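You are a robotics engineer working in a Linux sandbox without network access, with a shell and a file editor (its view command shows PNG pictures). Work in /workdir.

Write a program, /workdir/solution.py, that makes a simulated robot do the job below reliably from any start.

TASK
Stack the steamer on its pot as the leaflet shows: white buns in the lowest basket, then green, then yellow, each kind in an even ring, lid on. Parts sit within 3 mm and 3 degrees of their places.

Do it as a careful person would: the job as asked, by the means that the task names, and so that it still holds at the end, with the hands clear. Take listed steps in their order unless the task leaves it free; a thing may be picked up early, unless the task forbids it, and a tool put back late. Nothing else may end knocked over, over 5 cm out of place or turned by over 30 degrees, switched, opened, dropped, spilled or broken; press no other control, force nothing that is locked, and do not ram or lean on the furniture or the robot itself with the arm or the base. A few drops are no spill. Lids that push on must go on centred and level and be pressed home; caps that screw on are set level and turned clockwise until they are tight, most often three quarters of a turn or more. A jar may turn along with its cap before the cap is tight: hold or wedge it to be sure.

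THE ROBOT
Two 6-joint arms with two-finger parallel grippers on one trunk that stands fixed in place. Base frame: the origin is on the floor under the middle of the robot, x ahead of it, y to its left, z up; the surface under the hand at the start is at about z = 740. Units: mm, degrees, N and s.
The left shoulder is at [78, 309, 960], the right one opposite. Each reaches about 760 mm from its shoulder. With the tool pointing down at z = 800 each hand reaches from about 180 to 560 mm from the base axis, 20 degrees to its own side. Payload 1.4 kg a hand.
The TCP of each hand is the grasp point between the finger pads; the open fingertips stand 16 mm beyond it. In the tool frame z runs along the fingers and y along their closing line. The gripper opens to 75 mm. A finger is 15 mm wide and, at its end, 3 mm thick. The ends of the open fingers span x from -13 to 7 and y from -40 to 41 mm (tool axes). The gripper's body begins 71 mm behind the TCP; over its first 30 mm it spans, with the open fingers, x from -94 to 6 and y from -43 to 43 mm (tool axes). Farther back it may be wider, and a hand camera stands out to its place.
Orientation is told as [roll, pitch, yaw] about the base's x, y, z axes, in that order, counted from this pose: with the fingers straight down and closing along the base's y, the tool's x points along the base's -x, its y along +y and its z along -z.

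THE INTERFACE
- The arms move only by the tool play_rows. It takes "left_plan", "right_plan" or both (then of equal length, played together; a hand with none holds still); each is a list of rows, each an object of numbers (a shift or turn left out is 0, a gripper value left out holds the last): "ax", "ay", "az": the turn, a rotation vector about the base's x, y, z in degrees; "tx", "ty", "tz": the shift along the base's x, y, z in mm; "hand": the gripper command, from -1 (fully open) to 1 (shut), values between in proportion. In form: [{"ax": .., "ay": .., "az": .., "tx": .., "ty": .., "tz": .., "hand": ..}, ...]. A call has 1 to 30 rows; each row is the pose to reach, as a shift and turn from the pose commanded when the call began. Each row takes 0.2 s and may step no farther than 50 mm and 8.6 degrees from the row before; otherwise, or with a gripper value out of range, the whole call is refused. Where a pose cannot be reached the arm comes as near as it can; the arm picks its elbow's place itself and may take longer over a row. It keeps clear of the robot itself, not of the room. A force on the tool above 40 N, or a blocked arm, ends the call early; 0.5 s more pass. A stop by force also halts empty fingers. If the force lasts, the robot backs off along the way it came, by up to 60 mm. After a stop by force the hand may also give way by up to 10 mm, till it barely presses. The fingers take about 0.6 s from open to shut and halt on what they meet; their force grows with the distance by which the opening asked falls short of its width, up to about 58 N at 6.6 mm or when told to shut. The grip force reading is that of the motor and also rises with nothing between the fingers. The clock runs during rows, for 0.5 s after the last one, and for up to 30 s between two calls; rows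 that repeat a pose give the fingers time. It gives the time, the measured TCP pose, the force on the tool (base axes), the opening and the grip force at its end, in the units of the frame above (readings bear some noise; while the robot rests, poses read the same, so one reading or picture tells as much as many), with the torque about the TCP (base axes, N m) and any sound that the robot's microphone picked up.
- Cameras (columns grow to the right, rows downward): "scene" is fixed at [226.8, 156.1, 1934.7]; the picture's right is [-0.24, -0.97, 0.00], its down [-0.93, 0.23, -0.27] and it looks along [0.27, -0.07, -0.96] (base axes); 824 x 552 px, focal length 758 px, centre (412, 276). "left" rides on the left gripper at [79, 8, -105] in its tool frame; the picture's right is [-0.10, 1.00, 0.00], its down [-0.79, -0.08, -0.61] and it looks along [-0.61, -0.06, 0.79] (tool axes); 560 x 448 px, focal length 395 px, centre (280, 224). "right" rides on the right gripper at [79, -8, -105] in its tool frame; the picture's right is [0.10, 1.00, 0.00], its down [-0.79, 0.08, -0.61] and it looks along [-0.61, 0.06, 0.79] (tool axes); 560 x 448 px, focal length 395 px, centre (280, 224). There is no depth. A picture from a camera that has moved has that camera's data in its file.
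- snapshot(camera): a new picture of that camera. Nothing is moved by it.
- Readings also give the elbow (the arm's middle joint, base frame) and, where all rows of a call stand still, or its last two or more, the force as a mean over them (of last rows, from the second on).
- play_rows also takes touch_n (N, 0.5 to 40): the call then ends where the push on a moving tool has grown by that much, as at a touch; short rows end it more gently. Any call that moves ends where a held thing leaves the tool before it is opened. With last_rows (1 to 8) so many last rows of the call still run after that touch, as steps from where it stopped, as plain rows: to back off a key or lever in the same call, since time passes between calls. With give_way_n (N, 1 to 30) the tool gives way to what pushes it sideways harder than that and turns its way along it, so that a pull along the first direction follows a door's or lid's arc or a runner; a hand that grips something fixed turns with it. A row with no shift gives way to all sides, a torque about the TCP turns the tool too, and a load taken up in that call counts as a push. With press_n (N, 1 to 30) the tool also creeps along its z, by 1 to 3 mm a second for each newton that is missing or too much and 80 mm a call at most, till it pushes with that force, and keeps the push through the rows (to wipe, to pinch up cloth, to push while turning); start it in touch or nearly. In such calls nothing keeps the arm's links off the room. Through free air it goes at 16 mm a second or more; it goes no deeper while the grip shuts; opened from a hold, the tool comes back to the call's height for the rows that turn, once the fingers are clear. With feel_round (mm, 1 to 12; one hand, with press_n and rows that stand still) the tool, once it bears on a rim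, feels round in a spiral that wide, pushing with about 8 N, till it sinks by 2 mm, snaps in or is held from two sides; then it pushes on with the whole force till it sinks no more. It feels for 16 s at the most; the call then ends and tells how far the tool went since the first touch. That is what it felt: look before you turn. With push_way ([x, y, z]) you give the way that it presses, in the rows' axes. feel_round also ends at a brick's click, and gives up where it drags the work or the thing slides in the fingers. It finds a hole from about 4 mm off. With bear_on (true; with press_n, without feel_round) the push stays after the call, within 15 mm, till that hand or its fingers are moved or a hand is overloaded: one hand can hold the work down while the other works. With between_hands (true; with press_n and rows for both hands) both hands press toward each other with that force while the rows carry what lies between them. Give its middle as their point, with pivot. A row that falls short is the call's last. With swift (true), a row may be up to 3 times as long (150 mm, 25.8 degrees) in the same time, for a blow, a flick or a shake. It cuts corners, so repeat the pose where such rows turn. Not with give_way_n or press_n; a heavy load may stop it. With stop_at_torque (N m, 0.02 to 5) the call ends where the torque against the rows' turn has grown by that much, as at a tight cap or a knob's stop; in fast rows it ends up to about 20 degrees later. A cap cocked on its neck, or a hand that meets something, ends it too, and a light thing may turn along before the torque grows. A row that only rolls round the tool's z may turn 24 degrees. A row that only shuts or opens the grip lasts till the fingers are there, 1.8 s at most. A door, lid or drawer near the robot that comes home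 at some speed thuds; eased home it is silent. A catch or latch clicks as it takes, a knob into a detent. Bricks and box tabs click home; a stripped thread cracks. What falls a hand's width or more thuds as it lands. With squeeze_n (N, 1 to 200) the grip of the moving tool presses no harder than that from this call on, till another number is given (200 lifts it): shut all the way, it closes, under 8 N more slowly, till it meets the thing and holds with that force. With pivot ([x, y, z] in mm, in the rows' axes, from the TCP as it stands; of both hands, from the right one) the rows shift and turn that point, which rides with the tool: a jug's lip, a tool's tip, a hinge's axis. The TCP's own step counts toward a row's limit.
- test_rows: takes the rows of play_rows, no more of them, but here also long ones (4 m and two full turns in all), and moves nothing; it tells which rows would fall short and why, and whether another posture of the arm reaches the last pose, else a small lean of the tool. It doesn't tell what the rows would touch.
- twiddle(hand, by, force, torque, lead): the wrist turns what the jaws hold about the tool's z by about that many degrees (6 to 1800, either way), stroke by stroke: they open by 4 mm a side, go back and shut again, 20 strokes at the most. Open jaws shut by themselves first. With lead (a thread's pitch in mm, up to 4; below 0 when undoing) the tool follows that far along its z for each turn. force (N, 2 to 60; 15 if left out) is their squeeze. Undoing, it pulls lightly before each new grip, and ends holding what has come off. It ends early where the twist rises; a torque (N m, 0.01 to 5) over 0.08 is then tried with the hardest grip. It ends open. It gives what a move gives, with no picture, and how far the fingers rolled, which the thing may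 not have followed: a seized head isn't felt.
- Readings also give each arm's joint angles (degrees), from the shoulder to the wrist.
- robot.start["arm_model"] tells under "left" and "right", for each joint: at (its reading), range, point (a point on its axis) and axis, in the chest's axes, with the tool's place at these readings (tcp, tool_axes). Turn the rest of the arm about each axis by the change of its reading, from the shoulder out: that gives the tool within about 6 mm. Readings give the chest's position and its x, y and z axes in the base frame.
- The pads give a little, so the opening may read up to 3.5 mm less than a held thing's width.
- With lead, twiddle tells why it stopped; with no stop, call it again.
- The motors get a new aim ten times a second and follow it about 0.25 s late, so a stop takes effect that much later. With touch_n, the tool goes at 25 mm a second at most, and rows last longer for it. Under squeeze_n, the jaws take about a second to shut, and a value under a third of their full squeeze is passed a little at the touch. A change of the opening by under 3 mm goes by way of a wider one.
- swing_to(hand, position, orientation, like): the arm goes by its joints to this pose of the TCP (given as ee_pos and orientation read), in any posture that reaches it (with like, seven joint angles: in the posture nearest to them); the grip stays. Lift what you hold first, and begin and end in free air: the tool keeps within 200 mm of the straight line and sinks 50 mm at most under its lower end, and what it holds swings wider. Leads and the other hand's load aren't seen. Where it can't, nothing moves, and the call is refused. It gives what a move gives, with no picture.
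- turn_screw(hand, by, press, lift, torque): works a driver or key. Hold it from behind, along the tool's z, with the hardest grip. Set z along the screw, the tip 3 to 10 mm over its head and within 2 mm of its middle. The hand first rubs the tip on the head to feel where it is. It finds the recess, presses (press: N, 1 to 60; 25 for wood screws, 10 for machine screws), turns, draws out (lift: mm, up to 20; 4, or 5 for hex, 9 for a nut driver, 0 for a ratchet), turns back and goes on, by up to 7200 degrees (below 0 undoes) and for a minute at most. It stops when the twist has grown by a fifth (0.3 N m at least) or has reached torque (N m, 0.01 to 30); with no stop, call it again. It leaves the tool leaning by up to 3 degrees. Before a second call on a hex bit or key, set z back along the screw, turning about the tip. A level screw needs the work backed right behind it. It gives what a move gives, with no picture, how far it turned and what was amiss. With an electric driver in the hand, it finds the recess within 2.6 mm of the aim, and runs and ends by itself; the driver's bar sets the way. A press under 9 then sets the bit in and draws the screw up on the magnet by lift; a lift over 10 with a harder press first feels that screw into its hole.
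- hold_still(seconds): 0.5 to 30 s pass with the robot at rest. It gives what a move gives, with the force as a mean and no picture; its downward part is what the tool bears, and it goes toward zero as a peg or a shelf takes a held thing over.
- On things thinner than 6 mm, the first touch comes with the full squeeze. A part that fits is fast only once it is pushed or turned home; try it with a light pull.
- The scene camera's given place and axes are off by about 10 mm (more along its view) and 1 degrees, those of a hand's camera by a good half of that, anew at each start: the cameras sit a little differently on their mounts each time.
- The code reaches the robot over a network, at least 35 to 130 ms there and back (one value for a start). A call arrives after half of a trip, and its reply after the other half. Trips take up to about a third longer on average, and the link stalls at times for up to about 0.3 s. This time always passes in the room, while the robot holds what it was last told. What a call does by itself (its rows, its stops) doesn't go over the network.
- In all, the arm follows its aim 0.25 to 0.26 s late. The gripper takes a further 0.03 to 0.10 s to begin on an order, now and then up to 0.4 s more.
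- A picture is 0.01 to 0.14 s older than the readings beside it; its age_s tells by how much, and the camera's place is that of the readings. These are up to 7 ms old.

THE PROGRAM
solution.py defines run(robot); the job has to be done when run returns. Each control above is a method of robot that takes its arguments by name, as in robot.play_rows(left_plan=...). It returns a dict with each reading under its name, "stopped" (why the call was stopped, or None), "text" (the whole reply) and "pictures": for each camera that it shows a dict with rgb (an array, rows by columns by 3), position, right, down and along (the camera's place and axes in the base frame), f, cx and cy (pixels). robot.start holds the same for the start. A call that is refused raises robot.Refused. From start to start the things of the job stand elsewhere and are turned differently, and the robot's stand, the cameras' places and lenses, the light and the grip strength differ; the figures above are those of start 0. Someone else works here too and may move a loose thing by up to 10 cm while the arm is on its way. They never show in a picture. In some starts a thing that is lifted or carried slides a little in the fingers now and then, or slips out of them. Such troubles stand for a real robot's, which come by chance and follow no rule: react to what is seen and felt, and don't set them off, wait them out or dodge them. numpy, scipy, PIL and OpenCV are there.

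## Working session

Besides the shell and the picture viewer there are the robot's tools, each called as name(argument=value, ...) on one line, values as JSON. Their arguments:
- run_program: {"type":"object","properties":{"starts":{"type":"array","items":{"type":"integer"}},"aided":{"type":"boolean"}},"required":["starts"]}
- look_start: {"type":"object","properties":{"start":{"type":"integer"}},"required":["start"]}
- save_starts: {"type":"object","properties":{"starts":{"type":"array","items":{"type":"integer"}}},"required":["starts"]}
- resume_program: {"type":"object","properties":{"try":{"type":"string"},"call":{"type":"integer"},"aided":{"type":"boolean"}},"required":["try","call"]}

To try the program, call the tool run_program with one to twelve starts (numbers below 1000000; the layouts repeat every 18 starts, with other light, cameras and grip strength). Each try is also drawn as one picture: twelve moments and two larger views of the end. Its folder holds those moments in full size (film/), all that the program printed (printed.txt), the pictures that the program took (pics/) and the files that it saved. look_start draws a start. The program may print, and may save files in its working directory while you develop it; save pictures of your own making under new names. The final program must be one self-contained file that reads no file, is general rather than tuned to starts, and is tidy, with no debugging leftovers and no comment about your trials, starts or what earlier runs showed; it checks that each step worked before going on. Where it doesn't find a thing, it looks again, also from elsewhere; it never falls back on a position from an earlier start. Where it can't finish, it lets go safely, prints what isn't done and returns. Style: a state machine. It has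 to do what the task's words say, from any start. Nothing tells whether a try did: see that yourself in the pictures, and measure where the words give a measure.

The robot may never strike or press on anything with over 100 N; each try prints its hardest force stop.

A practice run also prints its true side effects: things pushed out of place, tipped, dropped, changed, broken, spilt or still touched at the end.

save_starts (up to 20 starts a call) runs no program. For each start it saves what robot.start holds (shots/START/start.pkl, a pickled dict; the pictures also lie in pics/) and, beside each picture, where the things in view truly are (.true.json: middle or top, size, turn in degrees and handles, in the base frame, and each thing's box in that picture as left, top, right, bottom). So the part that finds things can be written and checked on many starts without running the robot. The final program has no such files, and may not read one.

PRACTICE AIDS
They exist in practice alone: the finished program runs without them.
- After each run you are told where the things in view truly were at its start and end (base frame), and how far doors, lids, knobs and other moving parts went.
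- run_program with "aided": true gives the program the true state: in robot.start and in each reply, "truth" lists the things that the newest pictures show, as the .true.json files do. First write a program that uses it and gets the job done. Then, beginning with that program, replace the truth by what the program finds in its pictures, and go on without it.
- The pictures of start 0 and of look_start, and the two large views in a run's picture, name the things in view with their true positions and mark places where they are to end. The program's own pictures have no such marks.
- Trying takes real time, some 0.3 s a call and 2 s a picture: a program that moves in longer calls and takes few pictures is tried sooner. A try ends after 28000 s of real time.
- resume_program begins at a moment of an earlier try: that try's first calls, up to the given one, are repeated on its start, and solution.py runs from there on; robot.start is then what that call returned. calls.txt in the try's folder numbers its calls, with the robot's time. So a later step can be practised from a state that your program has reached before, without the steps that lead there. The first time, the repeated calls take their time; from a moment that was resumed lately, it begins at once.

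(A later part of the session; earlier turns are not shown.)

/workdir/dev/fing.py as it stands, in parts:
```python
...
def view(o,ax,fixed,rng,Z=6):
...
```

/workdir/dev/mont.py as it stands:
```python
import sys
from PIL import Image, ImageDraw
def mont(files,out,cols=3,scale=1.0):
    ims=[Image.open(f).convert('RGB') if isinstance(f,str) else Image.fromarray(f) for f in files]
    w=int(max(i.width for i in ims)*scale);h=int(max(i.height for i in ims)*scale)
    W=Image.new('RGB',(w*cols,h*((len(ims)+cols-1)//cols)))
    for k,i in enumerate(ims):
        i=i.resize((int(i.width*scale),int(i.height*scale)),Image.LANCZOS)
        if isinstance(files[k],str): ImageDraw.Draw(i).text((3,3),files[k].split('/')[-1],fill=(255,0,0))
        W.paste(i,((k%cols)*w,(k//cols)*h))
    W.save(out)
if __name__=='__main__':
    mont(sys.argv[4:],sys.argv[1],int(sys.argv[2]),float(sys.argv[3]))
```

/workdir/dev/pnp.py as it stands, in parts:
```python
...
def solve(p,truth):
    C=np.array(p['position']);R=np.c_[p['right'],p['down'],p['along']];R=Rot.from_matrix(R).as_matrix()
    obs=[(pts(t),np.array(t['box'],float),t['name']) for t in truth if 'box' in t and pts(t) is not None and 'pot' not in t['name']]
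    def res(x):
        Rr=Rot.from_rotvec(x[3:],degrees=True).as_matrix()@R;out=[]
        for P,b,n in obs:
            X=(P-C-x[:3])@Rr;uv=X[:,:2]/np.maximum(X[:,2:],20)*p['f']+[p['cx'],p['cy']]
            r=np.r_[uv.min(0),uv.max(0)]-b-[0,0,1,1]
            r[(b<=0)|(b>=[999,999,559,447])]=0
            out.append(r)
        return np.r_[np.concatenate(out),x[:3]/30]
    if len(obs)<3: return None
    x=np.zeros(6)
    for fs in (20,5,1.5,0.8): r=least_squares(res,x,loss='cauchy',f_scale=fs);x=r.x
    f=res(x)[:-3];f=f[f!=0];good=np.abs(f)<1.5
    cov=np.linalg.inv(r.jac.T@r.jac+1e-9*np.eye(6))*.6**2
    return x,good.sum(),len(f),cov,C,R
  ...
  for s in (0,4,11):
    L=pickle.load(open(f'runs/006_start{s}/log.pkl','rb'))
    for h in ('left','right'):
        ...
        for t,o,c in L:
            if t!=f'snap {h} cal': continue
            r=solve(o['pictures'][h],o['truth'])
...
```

View /workdir/dev/m.png

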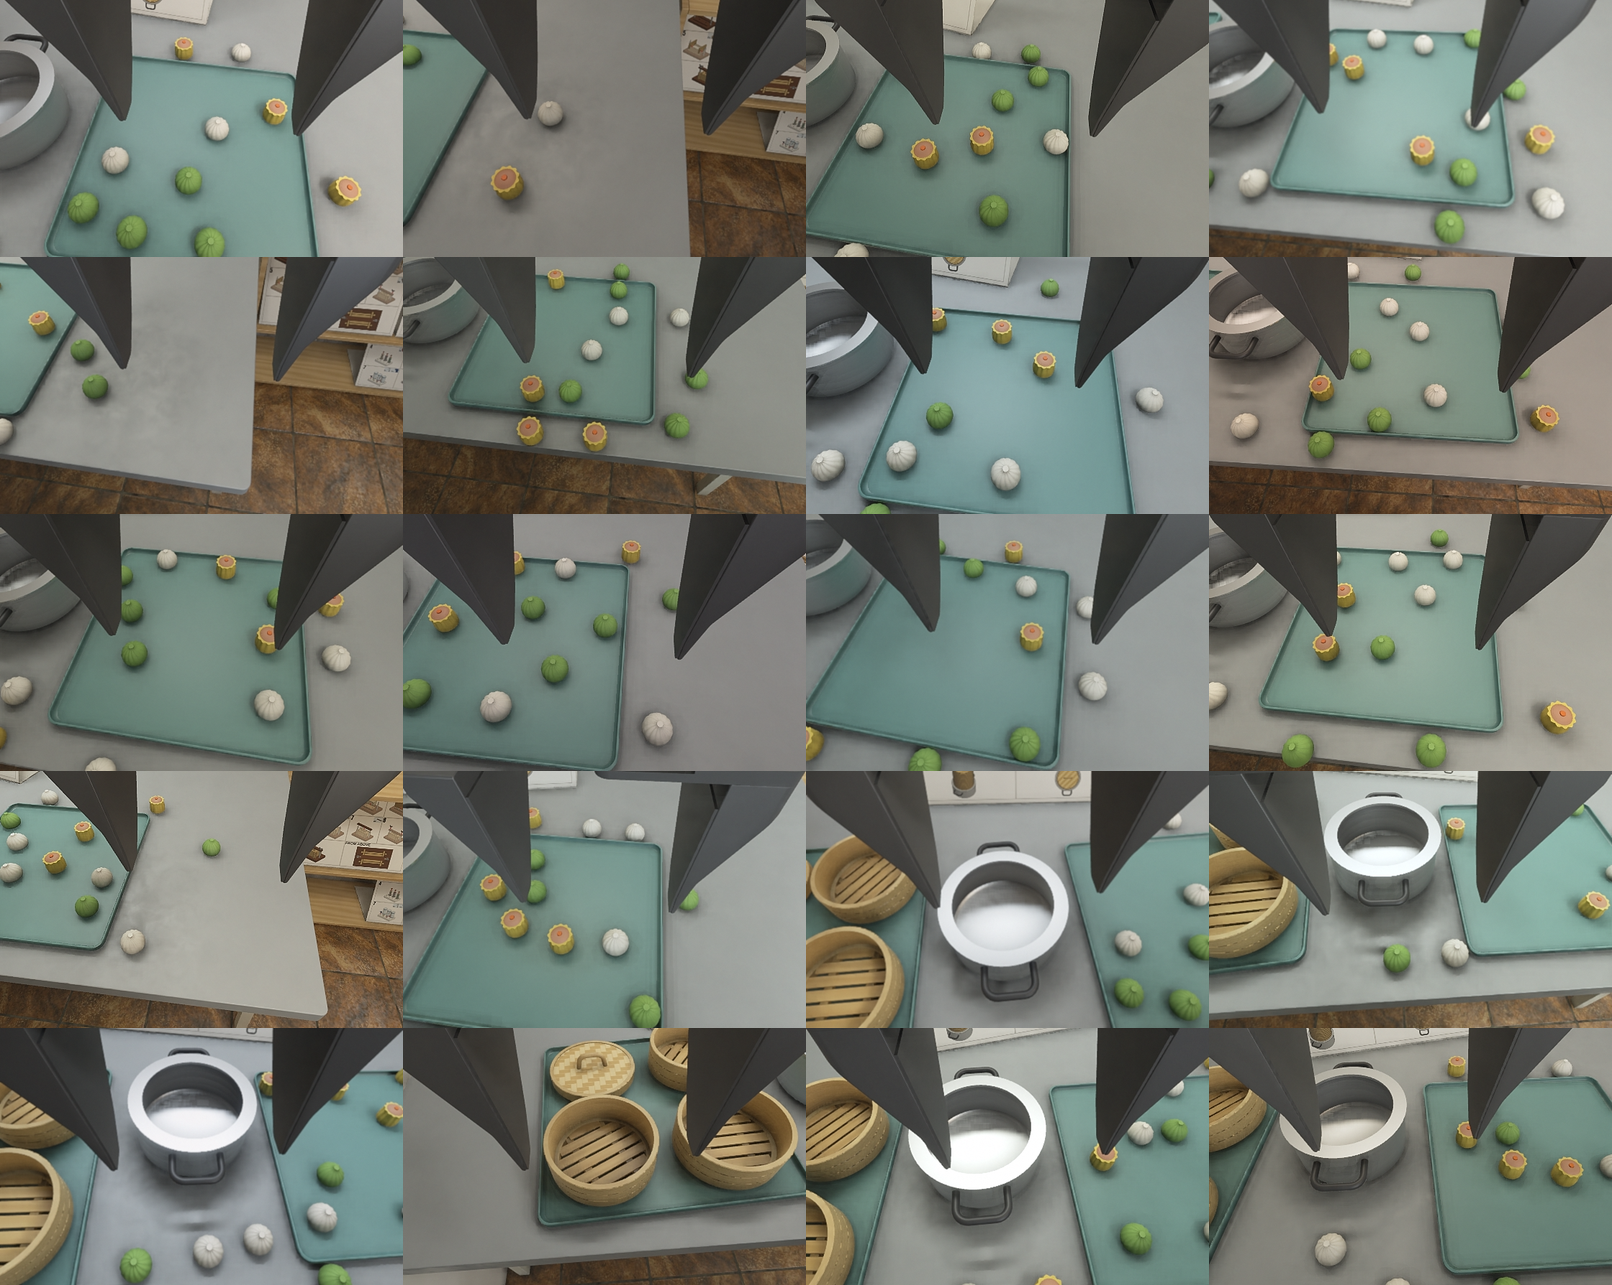

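```bash
cd /workdir; cat > dev/col.py <<'EOF'
import json,cv2,numpy as np,pickle,collections
S=collections.defaultdict(list)
def feats(rgb):
    L=np.log(cv2.GaussianBlur(rgb.astype(np.float32),(0,0),1)+8)
    return np.dstack([L[...,1],L[...,0]-L[...,1],L[...,1]-L[...,2]])
for i in range(18):
    s=pickle.load(open(f'shots/{i}/start.pkl','rb'))
    for c in ('scene','left','right'):
        p=s['pictures'][c];F=feats(p['rgb'])
        m=(F[...,0]>np.log(85))&(np.abs(F[...,1])<.2)&(np.abs(F[...,2])<.2)&(F[...,1]-F[...,2]>-.12)
        g=np.median(F[m],0);S['grey'].append(g);F=F-g
        for t in json.load(open(f'shots/{i}/pics/000_{c}.true.json'))['things']:
            if 'box' not in t: continue
            a,b,cc,d=t['box'];w=cc-a;h=d-b
            if abs(w-h)>.25*w and 'bun' in t['name']: continue
            S[t['name']].append(np.median(F[b+h//4:d-h//4,a+w//4:cc-w//4].reshape(-1,3),0))
        m=(F[...,1]<-.12)&(F[...,2]<.15)
        if m.sum()>500:S['tray'].append(np.median(F[m],0))
for k,v in S.items(): print(k,len(v),'\n',np.round(np.percentile(v,[2,10,50,90,98],axis=0).T,2))
ims=[]
for i,c in ((2,'right'),(16,'right'),(17,'right'),(13,'left')):
    p=pickle.load(open(f'shots/{i}/start.pkl','rb'))['pictures'][c];F=feats(p['rgb'][::-1,::-1][150:])
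    m=(F[...,0]>np.log(85))&(np.abs(F[...,1])<.2)&(np.abs(F[...,2])<.2)&(F[...,1]-F[...,2]>-.12)
    F-=np.median(F[m],0)
    ims.append(np.hstack([128+F[...,0]*200,128+F[...,1]*900,128+F[...,2]*900]))
cv2.imwrite('dev/m.png',np.clip(np.vstack(ims),0,255))
EOF
python3 dev/col.py
```

```text
grey 54 
 [[ 4.88  4.93  5.02  5.14  5.29]
 [-0.04 -0.02  0.01  0.07  0.08]
 [-0.01  0.02  0.06  0.09  0.12]]
steamer pot 50 
 [[-0.83 -0.52 -0.24  0.37  0.48]
 [-0.08 -0.04 -0.    0.01  0.01]
 [-0.07 -0.03 -0.    0.01  0.02]]
bamboo basket 97 
 [[-0.84 -0.65 -0.27 -0.03  0.09]
 [ 0.01  0.09  0.17  0.2   0.21]
 [ 0.    0.17  0.33  0.39  0.4 ]]
pork bun 165 
 [[-0.06  0.09  0.21  0.3   0.35]
 [-0.02 -0.    0.02  0.04  0.04]
 [-0.    0.01  0.04  0.06  0.07]]
spinach bun 159 
 [[-0.26 -0.16 -0.03  0.08  0.18]
 [-0.24 -0.23 -0.21 -0.2  -0.18]
 [ 0.42  0.47  0.52  0.55  0.56]]
open dumpling 75 
 [[-0.39 -0.28 -0.09  0.04  0.19]
 [ 0.08  0.1   0.18  0.27  0.29]
 [ 0.2   0.25  0.34  0.64  0.65]]
tray 54 
 [[-0.34 -0.23 -0.1   0.01  0.14]
 [-0.27 -0.23 -0.2  -0.17 -0.17]
 [-0.03  0.01  0.02  0.03  0.04]]
bamboo lid 2 
 [[-0.35 -0.33 -0.22 -0.11 -0.08]
 [ 0.11  0.12  0.15  0.19  0.2 ]
 [ 0.28  0.29  0.33  0.37  0.38]]
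parts tray 3 
 [[-0.06 -0.06 -0.04 -0.04 -0.04]
 [-0.29 -0.27 -0.2  -0.19 -0.19]
 [-0.03 -0.02  0.01  0.02  0.03]][ WARN:0@4.235] global loadsave.cpp:1063 imwrite_ Unsupported depth image for selected encoder is fallbacked to CV_8U.
```

View /workdir/dev/m.png

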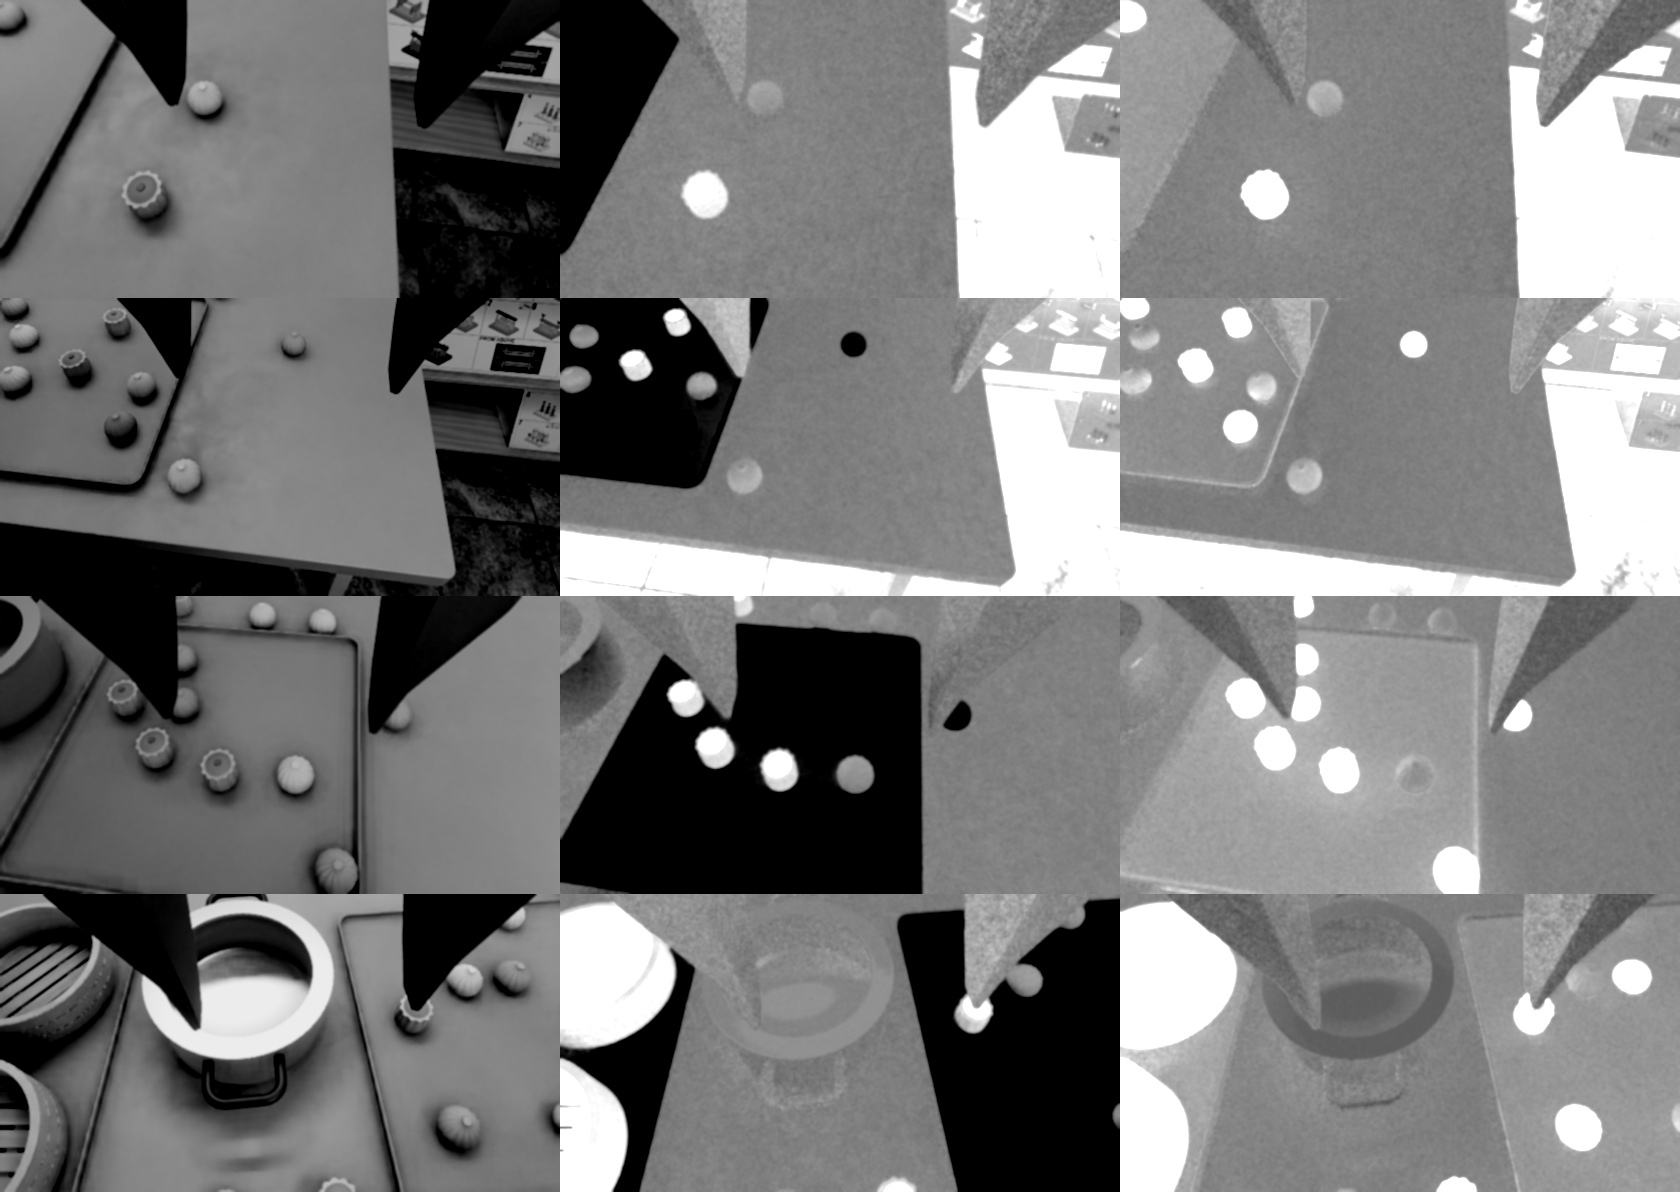

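```bash
mkdir -p /workdir/dev/src; cd /workdir; cat > dev/src/a_head.py <<'EOF'
"""Stacks a bamboo steamer on its pot and fills it as its leaflet shows.

The arms' readings are some degrees off, so every picture of a known part
refines a model of each arm's error, and every grasp and set-down is aimed
from a picture taken just before it. Units: mm, degrees, N.
"""
import cv2
import numpy as np
from scipy.spatial.transform import Rotation

UP = np.array([0.0, 0.0, 1.0])
TOOL_DOWN = np.diag([-1.0, 1.0, -1.0])
HANDS = ("left", "right")

# The parts. Outlines are (radius, height) pairs.
TABLE_Z = 740.0
TRAY_FLOOR = 4.0
POT_HEIGHT, POT_RIM = 75.0, (63.5, 81.0)
BASKET_HEIGHT, BASKET_RIM = 54.0, (64.0, 70.0)
BUN_OUTLINE = np.array([(11, 0), (13.6, 1.5), (15.4, 4), (16.4, 7), (16.6, 10), (15.9, 13.5),
                        (14.3, 17), (11.8, 20.5), (8.5, 23.7), (3.3, 28.5)], float)
DUMPLING_OUTLINE = np.array([(13, 0), (14.5, 2), (15.3, 7), (15.3, 25), (3, 30)], float)
OUTLINES = {"white": BUN_OUTLINE, "green": BUN_OUTLINE, "yellow": DUMPLING_OUTLINE}
BUN_MIDDLE = 13.0


# ---------------------------------------------------------------- geometry

def turn(rotvec):
    """Matrix of a rotation vector in degrees."""
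    return Rotation.from_rotvec(rotvec, degrees=True).as_matrix()


def rotvec_of(matrix):
    return Rotation.from_matrix(matrix).as_rotvec(degrees=True)


def tool_axes(yaw, lean, roll=0.0):
    """Tool orientation whose fingers lean from the vertical toward the heading yaw."""
    return turn([0, 0, yaw]) @ turn([0, -lean, 0]) @ turn([roll, 0, 0]) @ TOOL_DOWN


def unit(v):
    return v / np.linalg.norm(v, axis=-1, keepdims=True)


def heading(degrees):
    a = np.radians(degrees)
    return np.stack([np.cos(a), np.sin(a), np.zeros_like(a)], -1)


def bearing(v):
    return float(np.degrees(np.arctan2(v[1], v[0])))


def wrap(angle, period=360.0):
    return (angle + period / 2) % period - period / 2


def ramp(x, low, high):
    return np.clip((x - low) / (high - low), 0.0, 1.0)

EOF
cat > dev/src/b_vision.py <<'EOF'

# ---------------------------------------------------------------- pictures

def log_colours(rgb):
    """Brightness, red over green and green over blue, as logarithms."""
    log = np.log(cv2.GaussianBlur(rgb, (0, 0), 0.9) + 8.0)
    return np.dstack([log[..., 1], log[..., 0] - log[..., 1], log[..., 1] - log[..., 2]])


def table_grey(colours):
    """The commonest light neutral colour, which is the table's."""
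    light, red, yellow = colours[::3, ::3].reshape(-1, 3).T
    neutral = (light > 4.45) & (abs(red) < 0.2) & (abs(yellow) < 0.2) & (red - yellow > -0.12)
    if neutral.sum() < 300:
        return np.array([5.0, 0.0, 0.05], np.float32)
    return np.median(np.c_[light, red, yellow][neutral], axis=0)


class View:
    """One picture with the pose of its camera."""

    def __init__(self, picture, grey=None):
        self.rgb = np.asarray(picture["rgb"], np.float32)
        self.f = picture["f"]
        self.centre = np.array([picture["cx"], picture["cy"]]) - 0.5
        self.position = np.array(picture["position"], float)
        axes = np.c_[picture["right"], picture["down"], picture["along"]]
        self.axes = Rotation.from_matrix(axes).as_matrix()
        colours = log_colours(self.rgb)
        self.grey = table_grey(colours) if grey is None else grey
        self.colours = colours - self.grey
        self.free = np.ones(self.rgb.shape[:2], np.float32)
        self._likeness = {}

    def project(self, points):
        local = (points - self.position) @ self.axes
        return local[..., :2] / np.maximum(local[..., 2:], 1.0) * self.f + self.centre

    def rays(self, pixels):
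        flat = (pixels - self.centre) / self.f
        return unit(np.concatenate([flat, np.ones_like(flat[..., :1])], -1) @ self.axes.T)

    def on_plane(self, pixels, z):
        rays = self.rays(pixels)
        return self.position + rays * (z - self.position[2]) / np.minimum(rays[..., 2:], -1e-3)

    @staticmethod
    def sample(image, pixels):
        pixels = np.atleast_2d(pixels).astype(np.float32)
        grid = pixels.reshape(pixels.shape[0], -1, 2)
        values = cv2.remap(image, grid[..., 0], grid[..., 1], cv2.INTER_LINEAR)
        return values.reshape(pixels.shape[:-1] + image.shape[2:])

    def sees(self, points):
        """Which points fall on a part of the picture that the hand does not hide."""
        return self.sample(self.free, self.project(points)) > 0.99

    def likeness(self, kind):
        """How much each pixel looks like this kind of thing, from 0 to 1."""
        if kind not in self._likeness:
            light, red, yellow = np.moveaxis(self.colours, -1, 0)
            if kind == "green":
                like = np.minimum(ramp(yellow, 0.15, 0.38), ramp(-red, 0.02, 0.14))
            elif kind == "yellow":
                off_bamboo = yellow - 1.9 * red
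                dough = ramp(off_bamboo, 0.08, 0.26) * ramp(red, -0.06, 0.0) * ramp(yellow, 0.2, 0.34)
                like = np.maximum(dough, ramp(-off_bamboo, 0.08, 0.18) * ramp(red, 0.14, 0.22))
            elif kind == "white":
                neutral = ramp(red, -0.16, -0.04) * ramp(-red - yellow, -0.42, -0.24) * ramp(light, -1.0, -0.6)
                like = neutral * (0.3 + 0.7 * ramp(red + yellow + 0.12 * light, -0.04, 0.14))
            else:
                like = ramp(red, 0.04, 0.11) * ramp(yellow - red, 0.0, 0.08)
            self._likeness[kind] = like.astype(np.float32)
        return self._likeness[kind]


STEP = 0.5


def scan_lines(pixels, normals, reach):
    offsets = np.arange(-round(reach / STEP), round(reach / STEP) + 1) * STEP
    return offsets, pixels[:, None] + offsets[None, :, None] * normals[:, None]


def slope(profiles, sigma=1.0):
    """Smoothed derivative of sampled lines, per pixel."""
    x = np.arange(-6, 7) * STEP
    kernel = x * np.exp(-x * x / (2 * sigma * sigma))
    kernel /= (kernel * x).sum()
    return cv2.filter2D(profiles, -1, kernel[None].astype(np.float32), borderType=cv2.BORDER_REPLICATE)


def strongest(offsets, response, reach):
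    """Offset and height of the best peak on each line; nearer peaks are preferred."""
    weighted = response * np.exp(-0.5 * (offsets / reach) ** 2) * (abs(offsets) <= reach)
    peak = (response[:, 1:-1] >= response[:, :-2]) & (response[:, 1:-1] >= response[:, 2:])
    index = np.argmax(weighted[:, 1:-1] * peak, axis=1) + 1
    rows = np.arange(len(response))
    before, at, after = (response[rows, index + k] for k in (-1, 0, 1))
    shift = np.clip(0.5 * (before - after) / np.minimum(before - 2 * at + after, -1e-9), -1, 1)
    found = peak[rows, index - 1] & (abs(offsets[index]) <= reach)
    return offsets[index] + shift * STEP, at * found


def colour_edge(view, pixels, normals, reach, polarity=0):
    """The strongest colour step along each normal; polarity 1 wants it to get brighter."""
    offsets, lines = scan_lines(pixels, normals, reach + 3)
    rgb = view.sample(view.rgb, lines)
    change = slope(rgb, 0.9)
    size = np.linalg.norm(change, axis=2) / (np.linalg.norm(rgb, axis=2).mean(1, keepdims=True) + 40)
    size = size * (np.reshape(polarity, (-1, 1)) * change.sum(2) >= 0)
    found, strength = strongest(offsets, size, reach)
    clear = view.sample(view.free, pixels + found[:, None] * normals) > 0.99
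    return found, ramp(strength, 0.004, 0.02) * clear


class Fit:
    """Where a round part stands in a picture, and how well its edges were found."""

    def __init__(self, origin, axis):
        self.origin = np.array(origin, float)
        self.axis = np.array(axis, float)
        self.information = np.zeros((6, 6))
        self.support = 0.0
        self.seen = 0.0


def fit_edges(view, fit, contour, search, reaches, shift_sd, tilt_sd):
    """Moves a fit till its contour lies on the edges that search finds near it."""
    start, prior = fit.origin.copy(), 1 / np.r_[np.broadcast_to(shift_sd, 3), [np.radians(tilt_sd)] * 3] ** 2
    tilted = np.zeros(3)
    for reach in reaches:
        points, outward = contour(fit)
        pixels = view.project(points)
        local = (points - view.position) @ view.axes
        normals = unit((outward @ view.axes)[:, :2])
        pull = np.c_[normals, -(normals * local[:, :2]).sum(1) / local[:, 2]] * view.f / local[:, 2:]
        pull = pull @ view.axes.T
        jacobian = np.c_[pull, np.cross(points - fit.origin, pull)]
        offsets, quality = search(pixels, normals, reach)
        state = np.r_[fit.origin - start, tilted]
        step = np.zeros(6)
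        for scale in np.geomspace(max(reach / 2, 1.0), max(reach / 5, 0.7), 4):
            weight = quality / (1 + ((offsets - jacobian @ step) / scale) ** 2) ** 2
            information = jacobian.T @ (jacobian * weight[:, None]) / (4 * scale ** 2)
            gradient = jacobian.T @ (weight * offsets) / (4 * scale ** 2) - prior * state
            step = np.linalg.solve(information + np.diag(prior), gradient)
        fit.origin = fit.origin + step[:3]
        fit.axis = turn(np.degrees(step[3:])) @ fit.axis
        tilted += step[3:]
    visible = view.sample(view.free, pixels) > 0.99
    agree = quality * (abs(offsets - jacobian @ step) < 1.3)
    fit.information, fit.seen = information, visible.mean()
    fit.support = agree.sum() / max(visible.sum(), 1)
    return fit


# ---------------------------------------------------------------- buns

def bun_contour(view, kind, fit, count=56):
    """Points on a bun's outline as the camera sees it, with their outward normals."""
    outline = OUTLINES[kind]
    sight = fit.origin - view.position
    distance = np.linalg.norm(sight)
    sight = sight / distance
    across = unit(np.cross(sight, view.axes[:, 1]))
    angles = np.linspace(0, 2 * np.pi, count, endpoint=False)[:, None]
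    outward = unit(np.cos(angles) * across + np.sin(angles) * np.cross(sight, across) - sight * 16 / distance)
    up = outward @ fit.axis
    radial = unit(outward - up[:, None] * fit.axis + 1e-9)
    extent = np.outer((outward * radial).sum(1), outline[:, 0]) + np.outer(up, outline[:, 1])
    radius, height = outline[np.argmax(extent, axis=1)].T
    return fit.origin + radial * radius[:, None] + np.outer(height - BUN_MIDDLE, fit.axis), outward


def fit_bun(view, kind, middle, axis=UP, shift_sd=25.0, tilt_sd=0.01, reaches=None):
    like = view.likeness(kind)

    def search(pixels, normals, reach):
        offsets, lines = scan_lines(pixels, normals, reach + 3)
        found, strength = strongest(offsets, -slope(view.sample(like, lines), 1.4), reach)
        edge = pixels + found[:, None] * normals
        quality = ramp(strength, 0.012, 0.04) * (view.sample(view.free, edge) > 0.99)
        if reach > 3:
            return found, quality
        finer, sharp = colour_edge(view, edge, normals, 1.5)
        return found + finer * (sharp > 0.5), quality

    size = 17 * view.f / np.linalg.norm(middle - view.position)
    reaches = reaches or (max(0.4 * size, 5), max(0.25 * size, 4), max(0.12 * size, 3.5), 3, 3)
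    return fit_edges(view, Fit(middle, axis), lambda fit: bun_contour(view, kind, fit), search,
                     reaches, shift_sd, tilt_sd)


def bun_spots(view, kind, z, stride=3):
    """Bun-sized blobs of a kind's colour whose middles would lie at height z, best first."""
    rows, columns = view.free.shape
    pixels = np.stack(np.meshgrid(np.arange(0, columns, stride), np.arange(0, rows, stride)), -1).astype(float)
    points = view.on_plane(pixels, z)
    depth = (points - view.position) @ view.axes[:, 2]
    size = np.clip(17 * view.f / np.maximum(depth, 1), 4, 90)
    sums = cv2.integral(np.dstack([view.likeness(kind) * view.free, view.free]))

    def mean(offset, half):
        low, high = (np.clip(np.rint(pixels + (offset + side * half) * size[..., None] + 0.5).astype(int),
                             0, [columns, rows]) for side in (-1, 1))
        total = (sums[high[..., 1], high[..., 0]] + sums[low[..., 1], low[..., 0]]
                 - sums[low[..., 1], high[..., 0]] - sums[high[..., 1], low[..., 0]])
        return total[..., 0] / np.maximum(total[..., 1], 1e-3), total[..., 1] / (2 * half * size) ** 2

    inside, shown = mean(np.zeros(2), 0.62)
    around = np.sort([mean(1.45 * way[:2], 0.2)[0] for way in heading(np.arange(0, 360, 30.0))], axis=0)
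    score = (inside - 0.5 * around[8] - 0.5 * around.mean(0)) * ramp(shown, 0.4, 0.9)
    score = (score * (inside > 0.45) * (size > 4.5)).astype(np.float32)
    spots = []
    while len(spots) < 10 and score.max() > 0.09:
        at = np.unravel_index(np.argmax(score), score.shape)
        spots.append(points[at])
        score[np.linalg.norm(pixels - pixels[at], axis=-1) < 1.3 * size[at]] = 0
    return spots


def has_colour(view, kind, fit):
    """Whether the inside of a fitted outline has the kind's colours."""
    edge = view.project(bun_contour(view, kind, fit, 24)[0])
    middle = edge.mean(0)
    pixels = np.concatenate([middle + share * (edge - middle) for share in (0.25, 0.45, 0.65, 0.8)])
    pixels = pixels[view.sample(view.free, pixels) > 0.99]
    if len(pixels) < 20:
        return False
    light, red, yellow = view.sample(view.colours, pixels).T
    like = view.sample(view.likeness(kind), pixels)
    if kind == "white":
        return np.median(like) > 0.55 and np.percentile(light, 80) > -0.1
    if kind == "yellow":
        return like.mean() > 0.55 and (yellow - 1.9 * red > 0.15).mean() > 0.1
    return like.mean() > 0.7


def find_buns(view, kind, z, wanted=lambda point: True, slack=0.2):
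    """Fits of all buns of a kind that stand about height z."""
    fits = []
    for spot in filter(wanted, bun_spots(view, kind, z + BUN_MIDDLE)):
        fit = fit_bun(view, kind, spot)
        nearness = np.linalg.norm(fit.origin - view.position) / np.linalg.norm(spot - view.position)
        if (fit.seen > 0.55 and fit.support > 0.55 and abs(nearness - 1) < slack and has_colour(view, kind, fit)
                and all(np.linalg.norm(fit.origin - other.origin) > 20 for other in fits)):
            fits.append(fit)
    return fits


# ---------------------------------------------------------------- rims

def circle(view, fit, radius, height=0.0, count=72):
    """Points on a circle about a fit's axis, with the normals of its picture."""
    first = unit(np.cross(fit.axis, [0.3, 1.0, 0.0]))
    angles = np.linspace(0, 2 * np.pi, count, endpoint=False)[:, None]
    radial = np.cos(angles) * first + np.sin(angles) * np.cross(fit.axis, first)
    points = fit.origin + radius * radial + height * fit.axis
    outward = unit(np.cross(np.cross(fit.axis, radial), points - view.position))
    return points, outward * np.sign(((points - fit.origin - height * fit.axis) * outward).sum(1, keepdims=True))


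def fit_rim(view, radii, middle, axis=UP, reach=10.0, shift_sd=20.0, tilt_sd=4.0):
    """Fits a flat light ring: roughly by both its edges at once, then by each of them."""
    fit = Fit(middle, axis)
    light = np.ascontiguousarray(view.colours[..., 0])

    def band(pixels, normals, reach):
        width = ((view.project(circle(view, fit, radii[1])[0]) - pixels) * normals).sum(1)
        offsets, lines = scan_lines(pixels, normals, reach + 3)
        beyond = lines + (width[:, None] * normals)[:, None]
        rise = np.tanh(slope(view.sample(light, lines), 1.2) / 0.06)
        fall = np.tanh(np.linalg.norm(slope(view.sample(view.colours, beyond), 1.2), axis=2) / 0.06)
        found, strength = strongest(offsets, (rise + 0.6 * fall) * view.sample(view.free, lines), reach)
        return found, ramp(strength, 0.4, 1.1)

    def both(fit):
        return [np.concatenate(pair) for pair in zip(*(circle(view, fit, radius) for radius in radii))]

    def edges(pixels, normals, reach):
        return colour_edge(view, pixels, normals, reach, np.arange(len(pixels)) < len(pixels) // 2)

    fit_edges(view, fit, lambda fit: circle(view, fit, radii[0]), band,
              (reach, reach, max(reach / 2, 4), 4), shift_sd, tilt_sd)
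    return fit_edges(view, fit, both, edges, (2.5, 2, 2), shift_sd, tilt_sd)


def rim_spots(view, radii, z, around, span, count, cell=2.5):
    """Places within span of a point where such a ring may lie at height z, best first."""
    steps = np.arange(-span - 95, span + 95, cell)
    points = np.stack(np.broadcast_arrays(around[0] + steps[None], around[1] + steps[:, None], z), -1)
    pixels = view.project(points)
    light = cv2.GaussianBlur(view.sample(np.ascontiguousarray(view.colours[..., 0]), pixels), (0, 0), 0.7)
    free = cv2.erode(view.sample(view.free, pixels), np.ones((5, 5)))
    slopes = np.stack(np.gradient(light)[::-1])
    slopes *= free / (np.hypot(*slopes) + 0.04)
    grid = np.stack(np.meshgrid(*[np.arange(-38, 39) * cell] * 2))
    radius = np.hypot(*grid) + 1e-6
    score = np.zeros_like(light)
    for scale in (0.9, 0.95, 1.0, 1.05, 1.1):
        ring = sum(sign * np.exp(-0.5 * ((radius - r * scale) / 2.0) ** 2) for sign, r in zip((1, -0.7), radii))
        kernel = (grid / radius * ring / abs(ring).sum()).astype(np.float32)
        score = np.maximum(score, sum(cv2.filter2D(slopes[k], -1, kernel[k], borderType=cv2.BORDER_CONSTANT)
                                      for k in (0, 1)))
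    score[np.linalg.norm(points[..., :2] - around[:2], axis=-1) > span] = 0
    spots = []
    while len(spots) < count and score.max() > 0.06:
        at = np.unravel_index(np.argmax(score), score.shape)
        spots.append(points[at])
        score[np.linalg.norm(points - points[at], axis=-1) < 14] = 0
    return spots

EOF
cat > dev/t1.py <<'EOF'
import sys,pickle,time; sys.path.insert(0,'dev')
exec(open('dev/src/a_head.py').read()+open('dev/src/b_vision.py').read())
from mont import mont
def fingers(v):
    g=v.rgb.max(2); m=((v.colours[...,0]<-0.62)&(abs(v.colours[...,1])<.12)&(abs(v.colours[...,2])<.14)).astype(np.uint8); m[345:]=1
    m=cv2.morphologyEx(m,cv2.MORPH_OPEN,np.ones((5,5)))
    n,lab=cv2.connectedComponents(m); m=(lab==lab[-1,280]).astype(np.uint8)
    v.free=1-cv2.dilate(m,np.ones((9,9))).astype(np.float32)
def draw(im,v,pts,c):
    for u in v.project(pts): cv2.circle(im,tuple(np.rint(u).astype(int).tolist()),1,c,-1)
def detect(v):
    out=[]
    for k in ('white','green','yellow'):
        out+=[(k,f) for f in find_buns(v,k,742)]
    for k,rad,z in (('pot',POT_RIM,815),('basket',BASKET_RIM,798)):
        c=v.on_plane(np.array([280,150.]),z); fs=[]
        for s in rim_spots(v,rad,z,c,300,6):
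            f=fit_rim(v,rad,s,reach=14)
            if f.support>.6 and f.seen>.5 and abs(f.origin[2]-z)<35:
                bam=v.sample(v.likeness('bamboo'),v.project(circle(v,f,np.mean(rad))[0]))[v.sees(circle(v,f,np.mean(rad))[0])].mean()
                if (bam>.5)==(k=='basket'): fs.append(f)
        fs.sort(key=lambda f:-f.support*f.seen);keep=[]
        for f in fs:
            if all(np.linalg.norm(f.origin-g.origin)>60 for g in keep): keep.append(f)
        out+=[(k,f) for f in keep]
    return out
if __name__=='__main__':
  res={};ims=[]
  for s in (0,4,11):
    L=pickle.load(open(f'runs/006_start{s}/log.pkl','rb'))
    for h in ('left','right'):
        D=[];t0=time.time()
        O=[o for t,o,c in L if t==f'snap {h} cal']
        G=np.array([View(o['pictures'][h]).grey for o in O]);print(np.round(np.percentile(G,[10,50,90],axis=0).T,3).tolist())
        for i,o in enumerate(O):
            v=View(o['pictures'][h],np.median(G,0).astype(np.float32));fingers(v);d=detect(v)
            im=v.rgb.astype(np.uint8).copy()
            for k,f in d:
                if k in OUTLINES: draw(im,v,bun_contour(v,k,f,24)[0],(255,0,0))
                else:
                    for r in (POT_RIM if k=='pot' else BASKET_RIM): draw(im,v,circle(v,f,r)[0],(0,0,255))
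                cv2.putText(im,'%.2f'%f.support,tuple(v.project(f.origin).astype(int).tolist()),0,.5,(255,0,255))
            if i in(3,11): ims.append(im[:380])
            D.append(dict(o={k:x for k,x in o.items() if k!='pictures'},C=v.position,R=v.axes,d=[(k,f.origin,f.axis,f.information,f.support,f.seen) for k,f in d]))
        res[s,h]=D;print(s,h,[len(x['d']) for x in D],time.time()-t0)
  pickle.dump(res,open('dev/det.pkl','wb'));mont(ims,'dev/m.png',3,1)
EOF
python3 dev/t1.py
```

```text
[[4.94, 5.005, 5.081], [0.067, 0.068, 0.071], [0.104, 0.106, 0.111]]
0 left [6, 6, 5, 5, 5, 4, 6, 3, 2, 10, 5, 11, 4, 2, 4, 4, 2, 2, 7, 2, 7, 1, 3, 5] 37.2170786857605
[[4.752, 4.885, 4.993], [0.038, 0.043, 0.046], [0.097, 0.107, 0.111]]
0 right [5, 5, 4, 7, 8, 8, 6, 7, 5, 6, 8, 6, 5, 4, 8, 5, 6, 8, 7, 6, 5, 6, 5, 6] 35.480309009552
[[4.935, 5.045, 5.141], [0.007, 0.009, 0.013], [0.016, 0.019, 0.026]]
4 left [4, 3, 3, 10, 3, 6, 1, 2, 6, 3, 2, 9, 1, 6, 8, 2, 1, 2, 6, 3, 3, 10, 5, 3] 35.764726400375366
[[4.834, 5.052, 5.215], [-0.023, -0.02, -0.016], [0.014, 0.019, 0.024]]
4 right [5, 6, 6, 5, 6, 6, 8, 6, 10, 7, 7, 6, 4, 5, 8, 10, 7, 6, 6, 9, 5, 7, 6, 7] 36.22391963005066
[[4.875, 4.992, 5.115], [0.08, 0.083, 0.098], [0.105, 0.108, 0.119]]
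11 left [5, 5, 3, 6, 6, 5, 5, 8, 3, 5, 3, 3, 2, 6, 2, 2, 2, 7, 3, 6, 7, 3, 1, 2] 37.62212634086609
[[4.808, 4.906, 5.058], [-0.01, -0.006, -0.001], [0.053, 0.061, 0.065]]
11 right [5, 6, 11, 9, 8, 9, 6, 6, 6, 7, 9, 4, 5, 8, 5, 8, 10, 4, 7, 9, 6, 7, 5, 6] 37.0933632850647
```

View /workdir/dev/m.png

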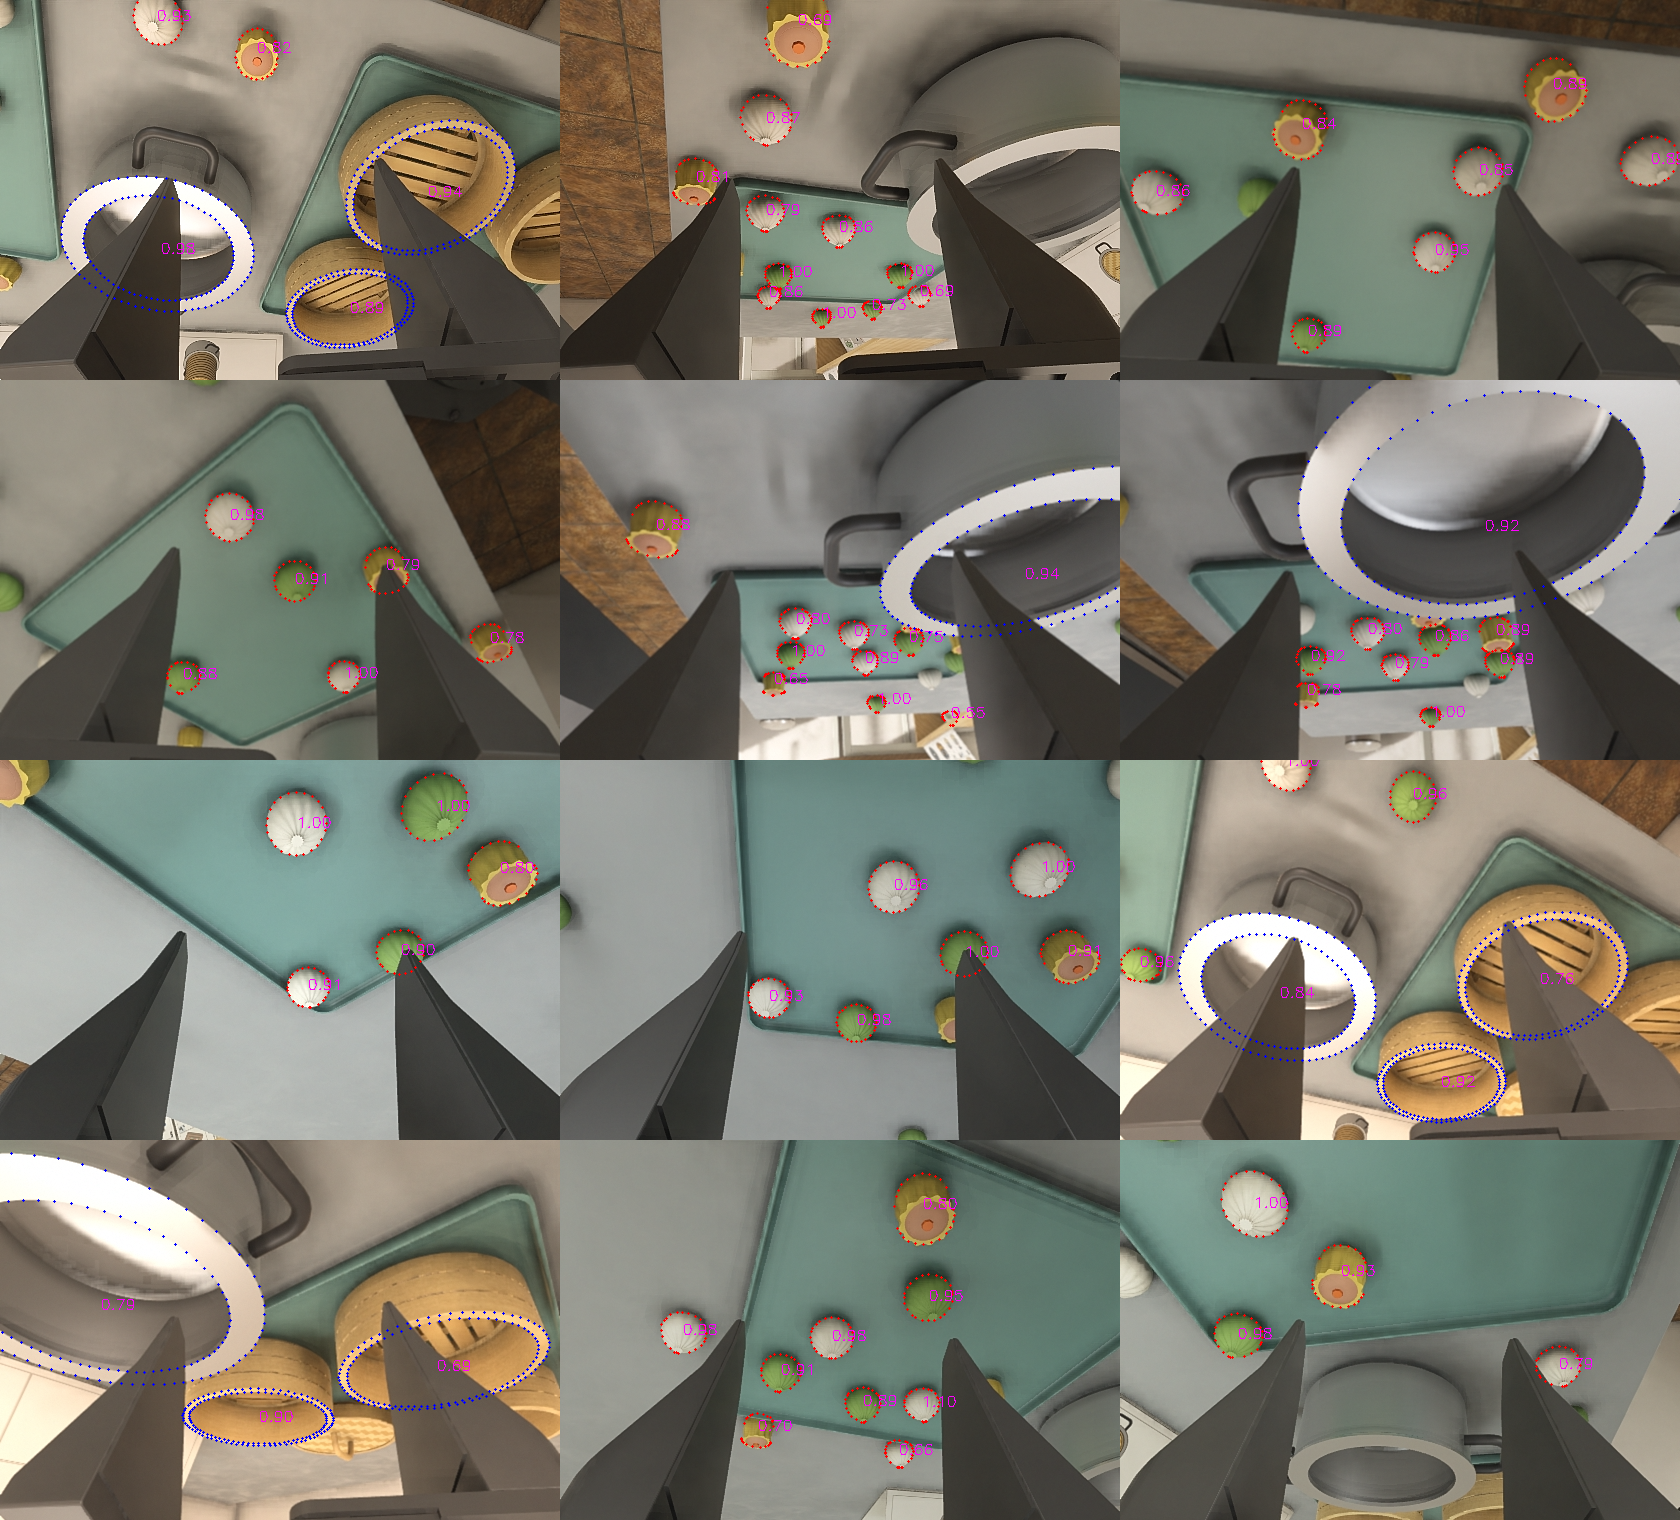

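```bash
cd /workdir; cat > dev/pnp.py <<'EOF'
import sys,pickle; sys.path.insert(0,'dev')
exec(open('dev/src/a_head.py').read())
from scipy.optimize import least_squares
NM={'white':'pork bun','green':'spinach bun','yellow':'open dumpling','pot':'steamer pot','basket':'bamboo basket'}
def match(D):
    obs=[]
    for k,o,ax,info,sup,seen in D['d']:
        c=[np.r_[t['centre'][:2],t['foot_top_z'][0]+(13 if k in OUTLINES else t['size'][2])] for t in D['o']['truth'] if t['name']==NM[k]]
        if not c or seen<.75 or sup<.7: continue
        d=[np.linalg.norm(x-o) for x in c];j=np.argmin(d)
        if d[j]>25+.09*np.linalg.norm(o-D['C']): continue
        n=3 if k in OUTLINES else 6
        w,V=np.linalg.eigh(info[:n,:n]);cov=(V/np.maximum(w,1e-6))@V.T
        cov=cov+np.diag(([.4**2]*3+[.002**2]*3)[:n])
        obs.append((k,o,ax,np.linalg.cholesky(np.linalg.inv(cov)).T,c[j]))
    return obs
def resid(obs,C,dC,Q):
    out=[]
    for k,o,ax,W,X in obs:
        e=Q.T@(X-C-dC)+C-o
        if len(W)==6: e=np.r_[e,np.cross(ax,Q.T@UP)]
        out.append(W@e)
    return np.concatenate(out)
if __name__=='__main__':
  res=pickle.load(open('dev/det.pkl','rb'));out={};E={k:[] for k in NM}
  for (s,h),DD in res.items():
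    out[s,h]=[]
    for D in DD:
        obs=match(D)
        if sum(len(o[3]) for o in obs)<9: continue
        f=lambda x:resid(obs,D['C'],x[:3],turn(x[3:]))
        x=np.zeros(6)
        for fs in (30,5,1.5): r=least_squares(f,x,loss='cauchy',f_scale=fs);x=r.x
        cov=np.linalg.inv(r.jac.T@r.jac);o=D['o']
        Rt=Rotation.from_euler('xyz',o[h+'_orientation'],degrees=True).as_matrix()@TOOL_DOWN
        q=np.array(o[h+'_joint angles'])[[0,1,3,4,5,6]];p=np.array(o[h+'_ee_pos'])
        dt=D['C']+x[:3]+turn(x[3:])@(p-D['C'])-p
        for k,oo,ax,W,X in obs:
            e=turn(x[3:]).T@(X-D['C']-x[:3])+D['C']-oo;d=np.linalg.norm(oo-D['C']);E[k].append(e@(oo-D['C'])/d/d*100)
        out[s,h].append(dict(x=x,cov=cov,C=D['C'],R=D['R'],Rt=Rt,p=p,q=q,obs=obs,F=o[h+'_wrist_force']))
        if len(out[s,h])<7: print(s,h,'tcp',np.round(dt,1),'rot',np.round(x[3:],1),'tool',np.round(x[3:]@Rt,1),'rms %.1f'%np.median(abs(f(x))),np.round(np.sqrt(np.diag(cov)),1)[[0,3]],q)
  for k in E: print(k,len(E[k]),np.round(np.percentile(E[k],[10,50,90]),2))
  pickle.dump(out,open('dev/pnp.pkl','wb'))
EOF
python3 dev/pnp.py
```

```text
0 left tcp [1.5 1.3 9.3] rot [ 1.5 -0.3 -0.7] tool [-1.4  0.5  0.7] rms 0.4 [2.6 0.2] [ -4.4  13.8  90.8  74.7  89.4 -36.4]
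0 left tcp [-1.4  1.6  8.4] rot [ 1.3  0.1 -0.6] tool [-1.2 -0.5  0.7] rms 0.0 [1.4 0.2] [-10.1   7.9 103.6  63.6  91.5  15.6]
0 left tcp [0.6 3.  7. ] rot [ 2.  -1.  -0.6] tool [-1.5 -1.7  0.7] rms 0.2 [2.6 0.3] [17.6 11.  97.9 70.2 91.  40.2]
0 left tcp [ 27.    8.2 -16.5] rot [4.3 1.1 3.3] tool [-4.5 -2.9 -1.3] rms 0.1 [1.7 0.3] [ 45.2   5.  124.1  55.4 117.3 101.1]
0 left tcp [1.4 2.8 5.2] rot [ 1.9 -1.5 -0.9] tool [-1.6 -1.8  1. ] rms 0.4 [0.9 0.2] [33.8 20.9 86.  70.5 92.6 42.6]
0 left tcp [3.5 3.8 2.9] rot [ 1.5 -1.7 -0.8] tool [-1.7 -1.2  1.1] rms 0.4 [3.4 0.3] [ 39.9  12.  104.7  54.1  93.6  22.4]Traceback (most recent call last):
  File "/workdir/dev/pnp.py", line 29, in <module>
    obs=match(D)
  File "/workdir/dev/pnp.py", line 15, in match
    obs.append((k,o,ax,np.linalg.cholesky(np.linalg.inv(cov)).T,c[j]))
                       ~~~~~~~~~~~~~~~~~~^^^^^^^^^^^^^^^^^^^^
    r = gufunc(a, signature=signature)
    raise LinAlgError("Matrix is not positive definite")
numpy.linalg.LinAlgError: Matrix is not positive definite
```

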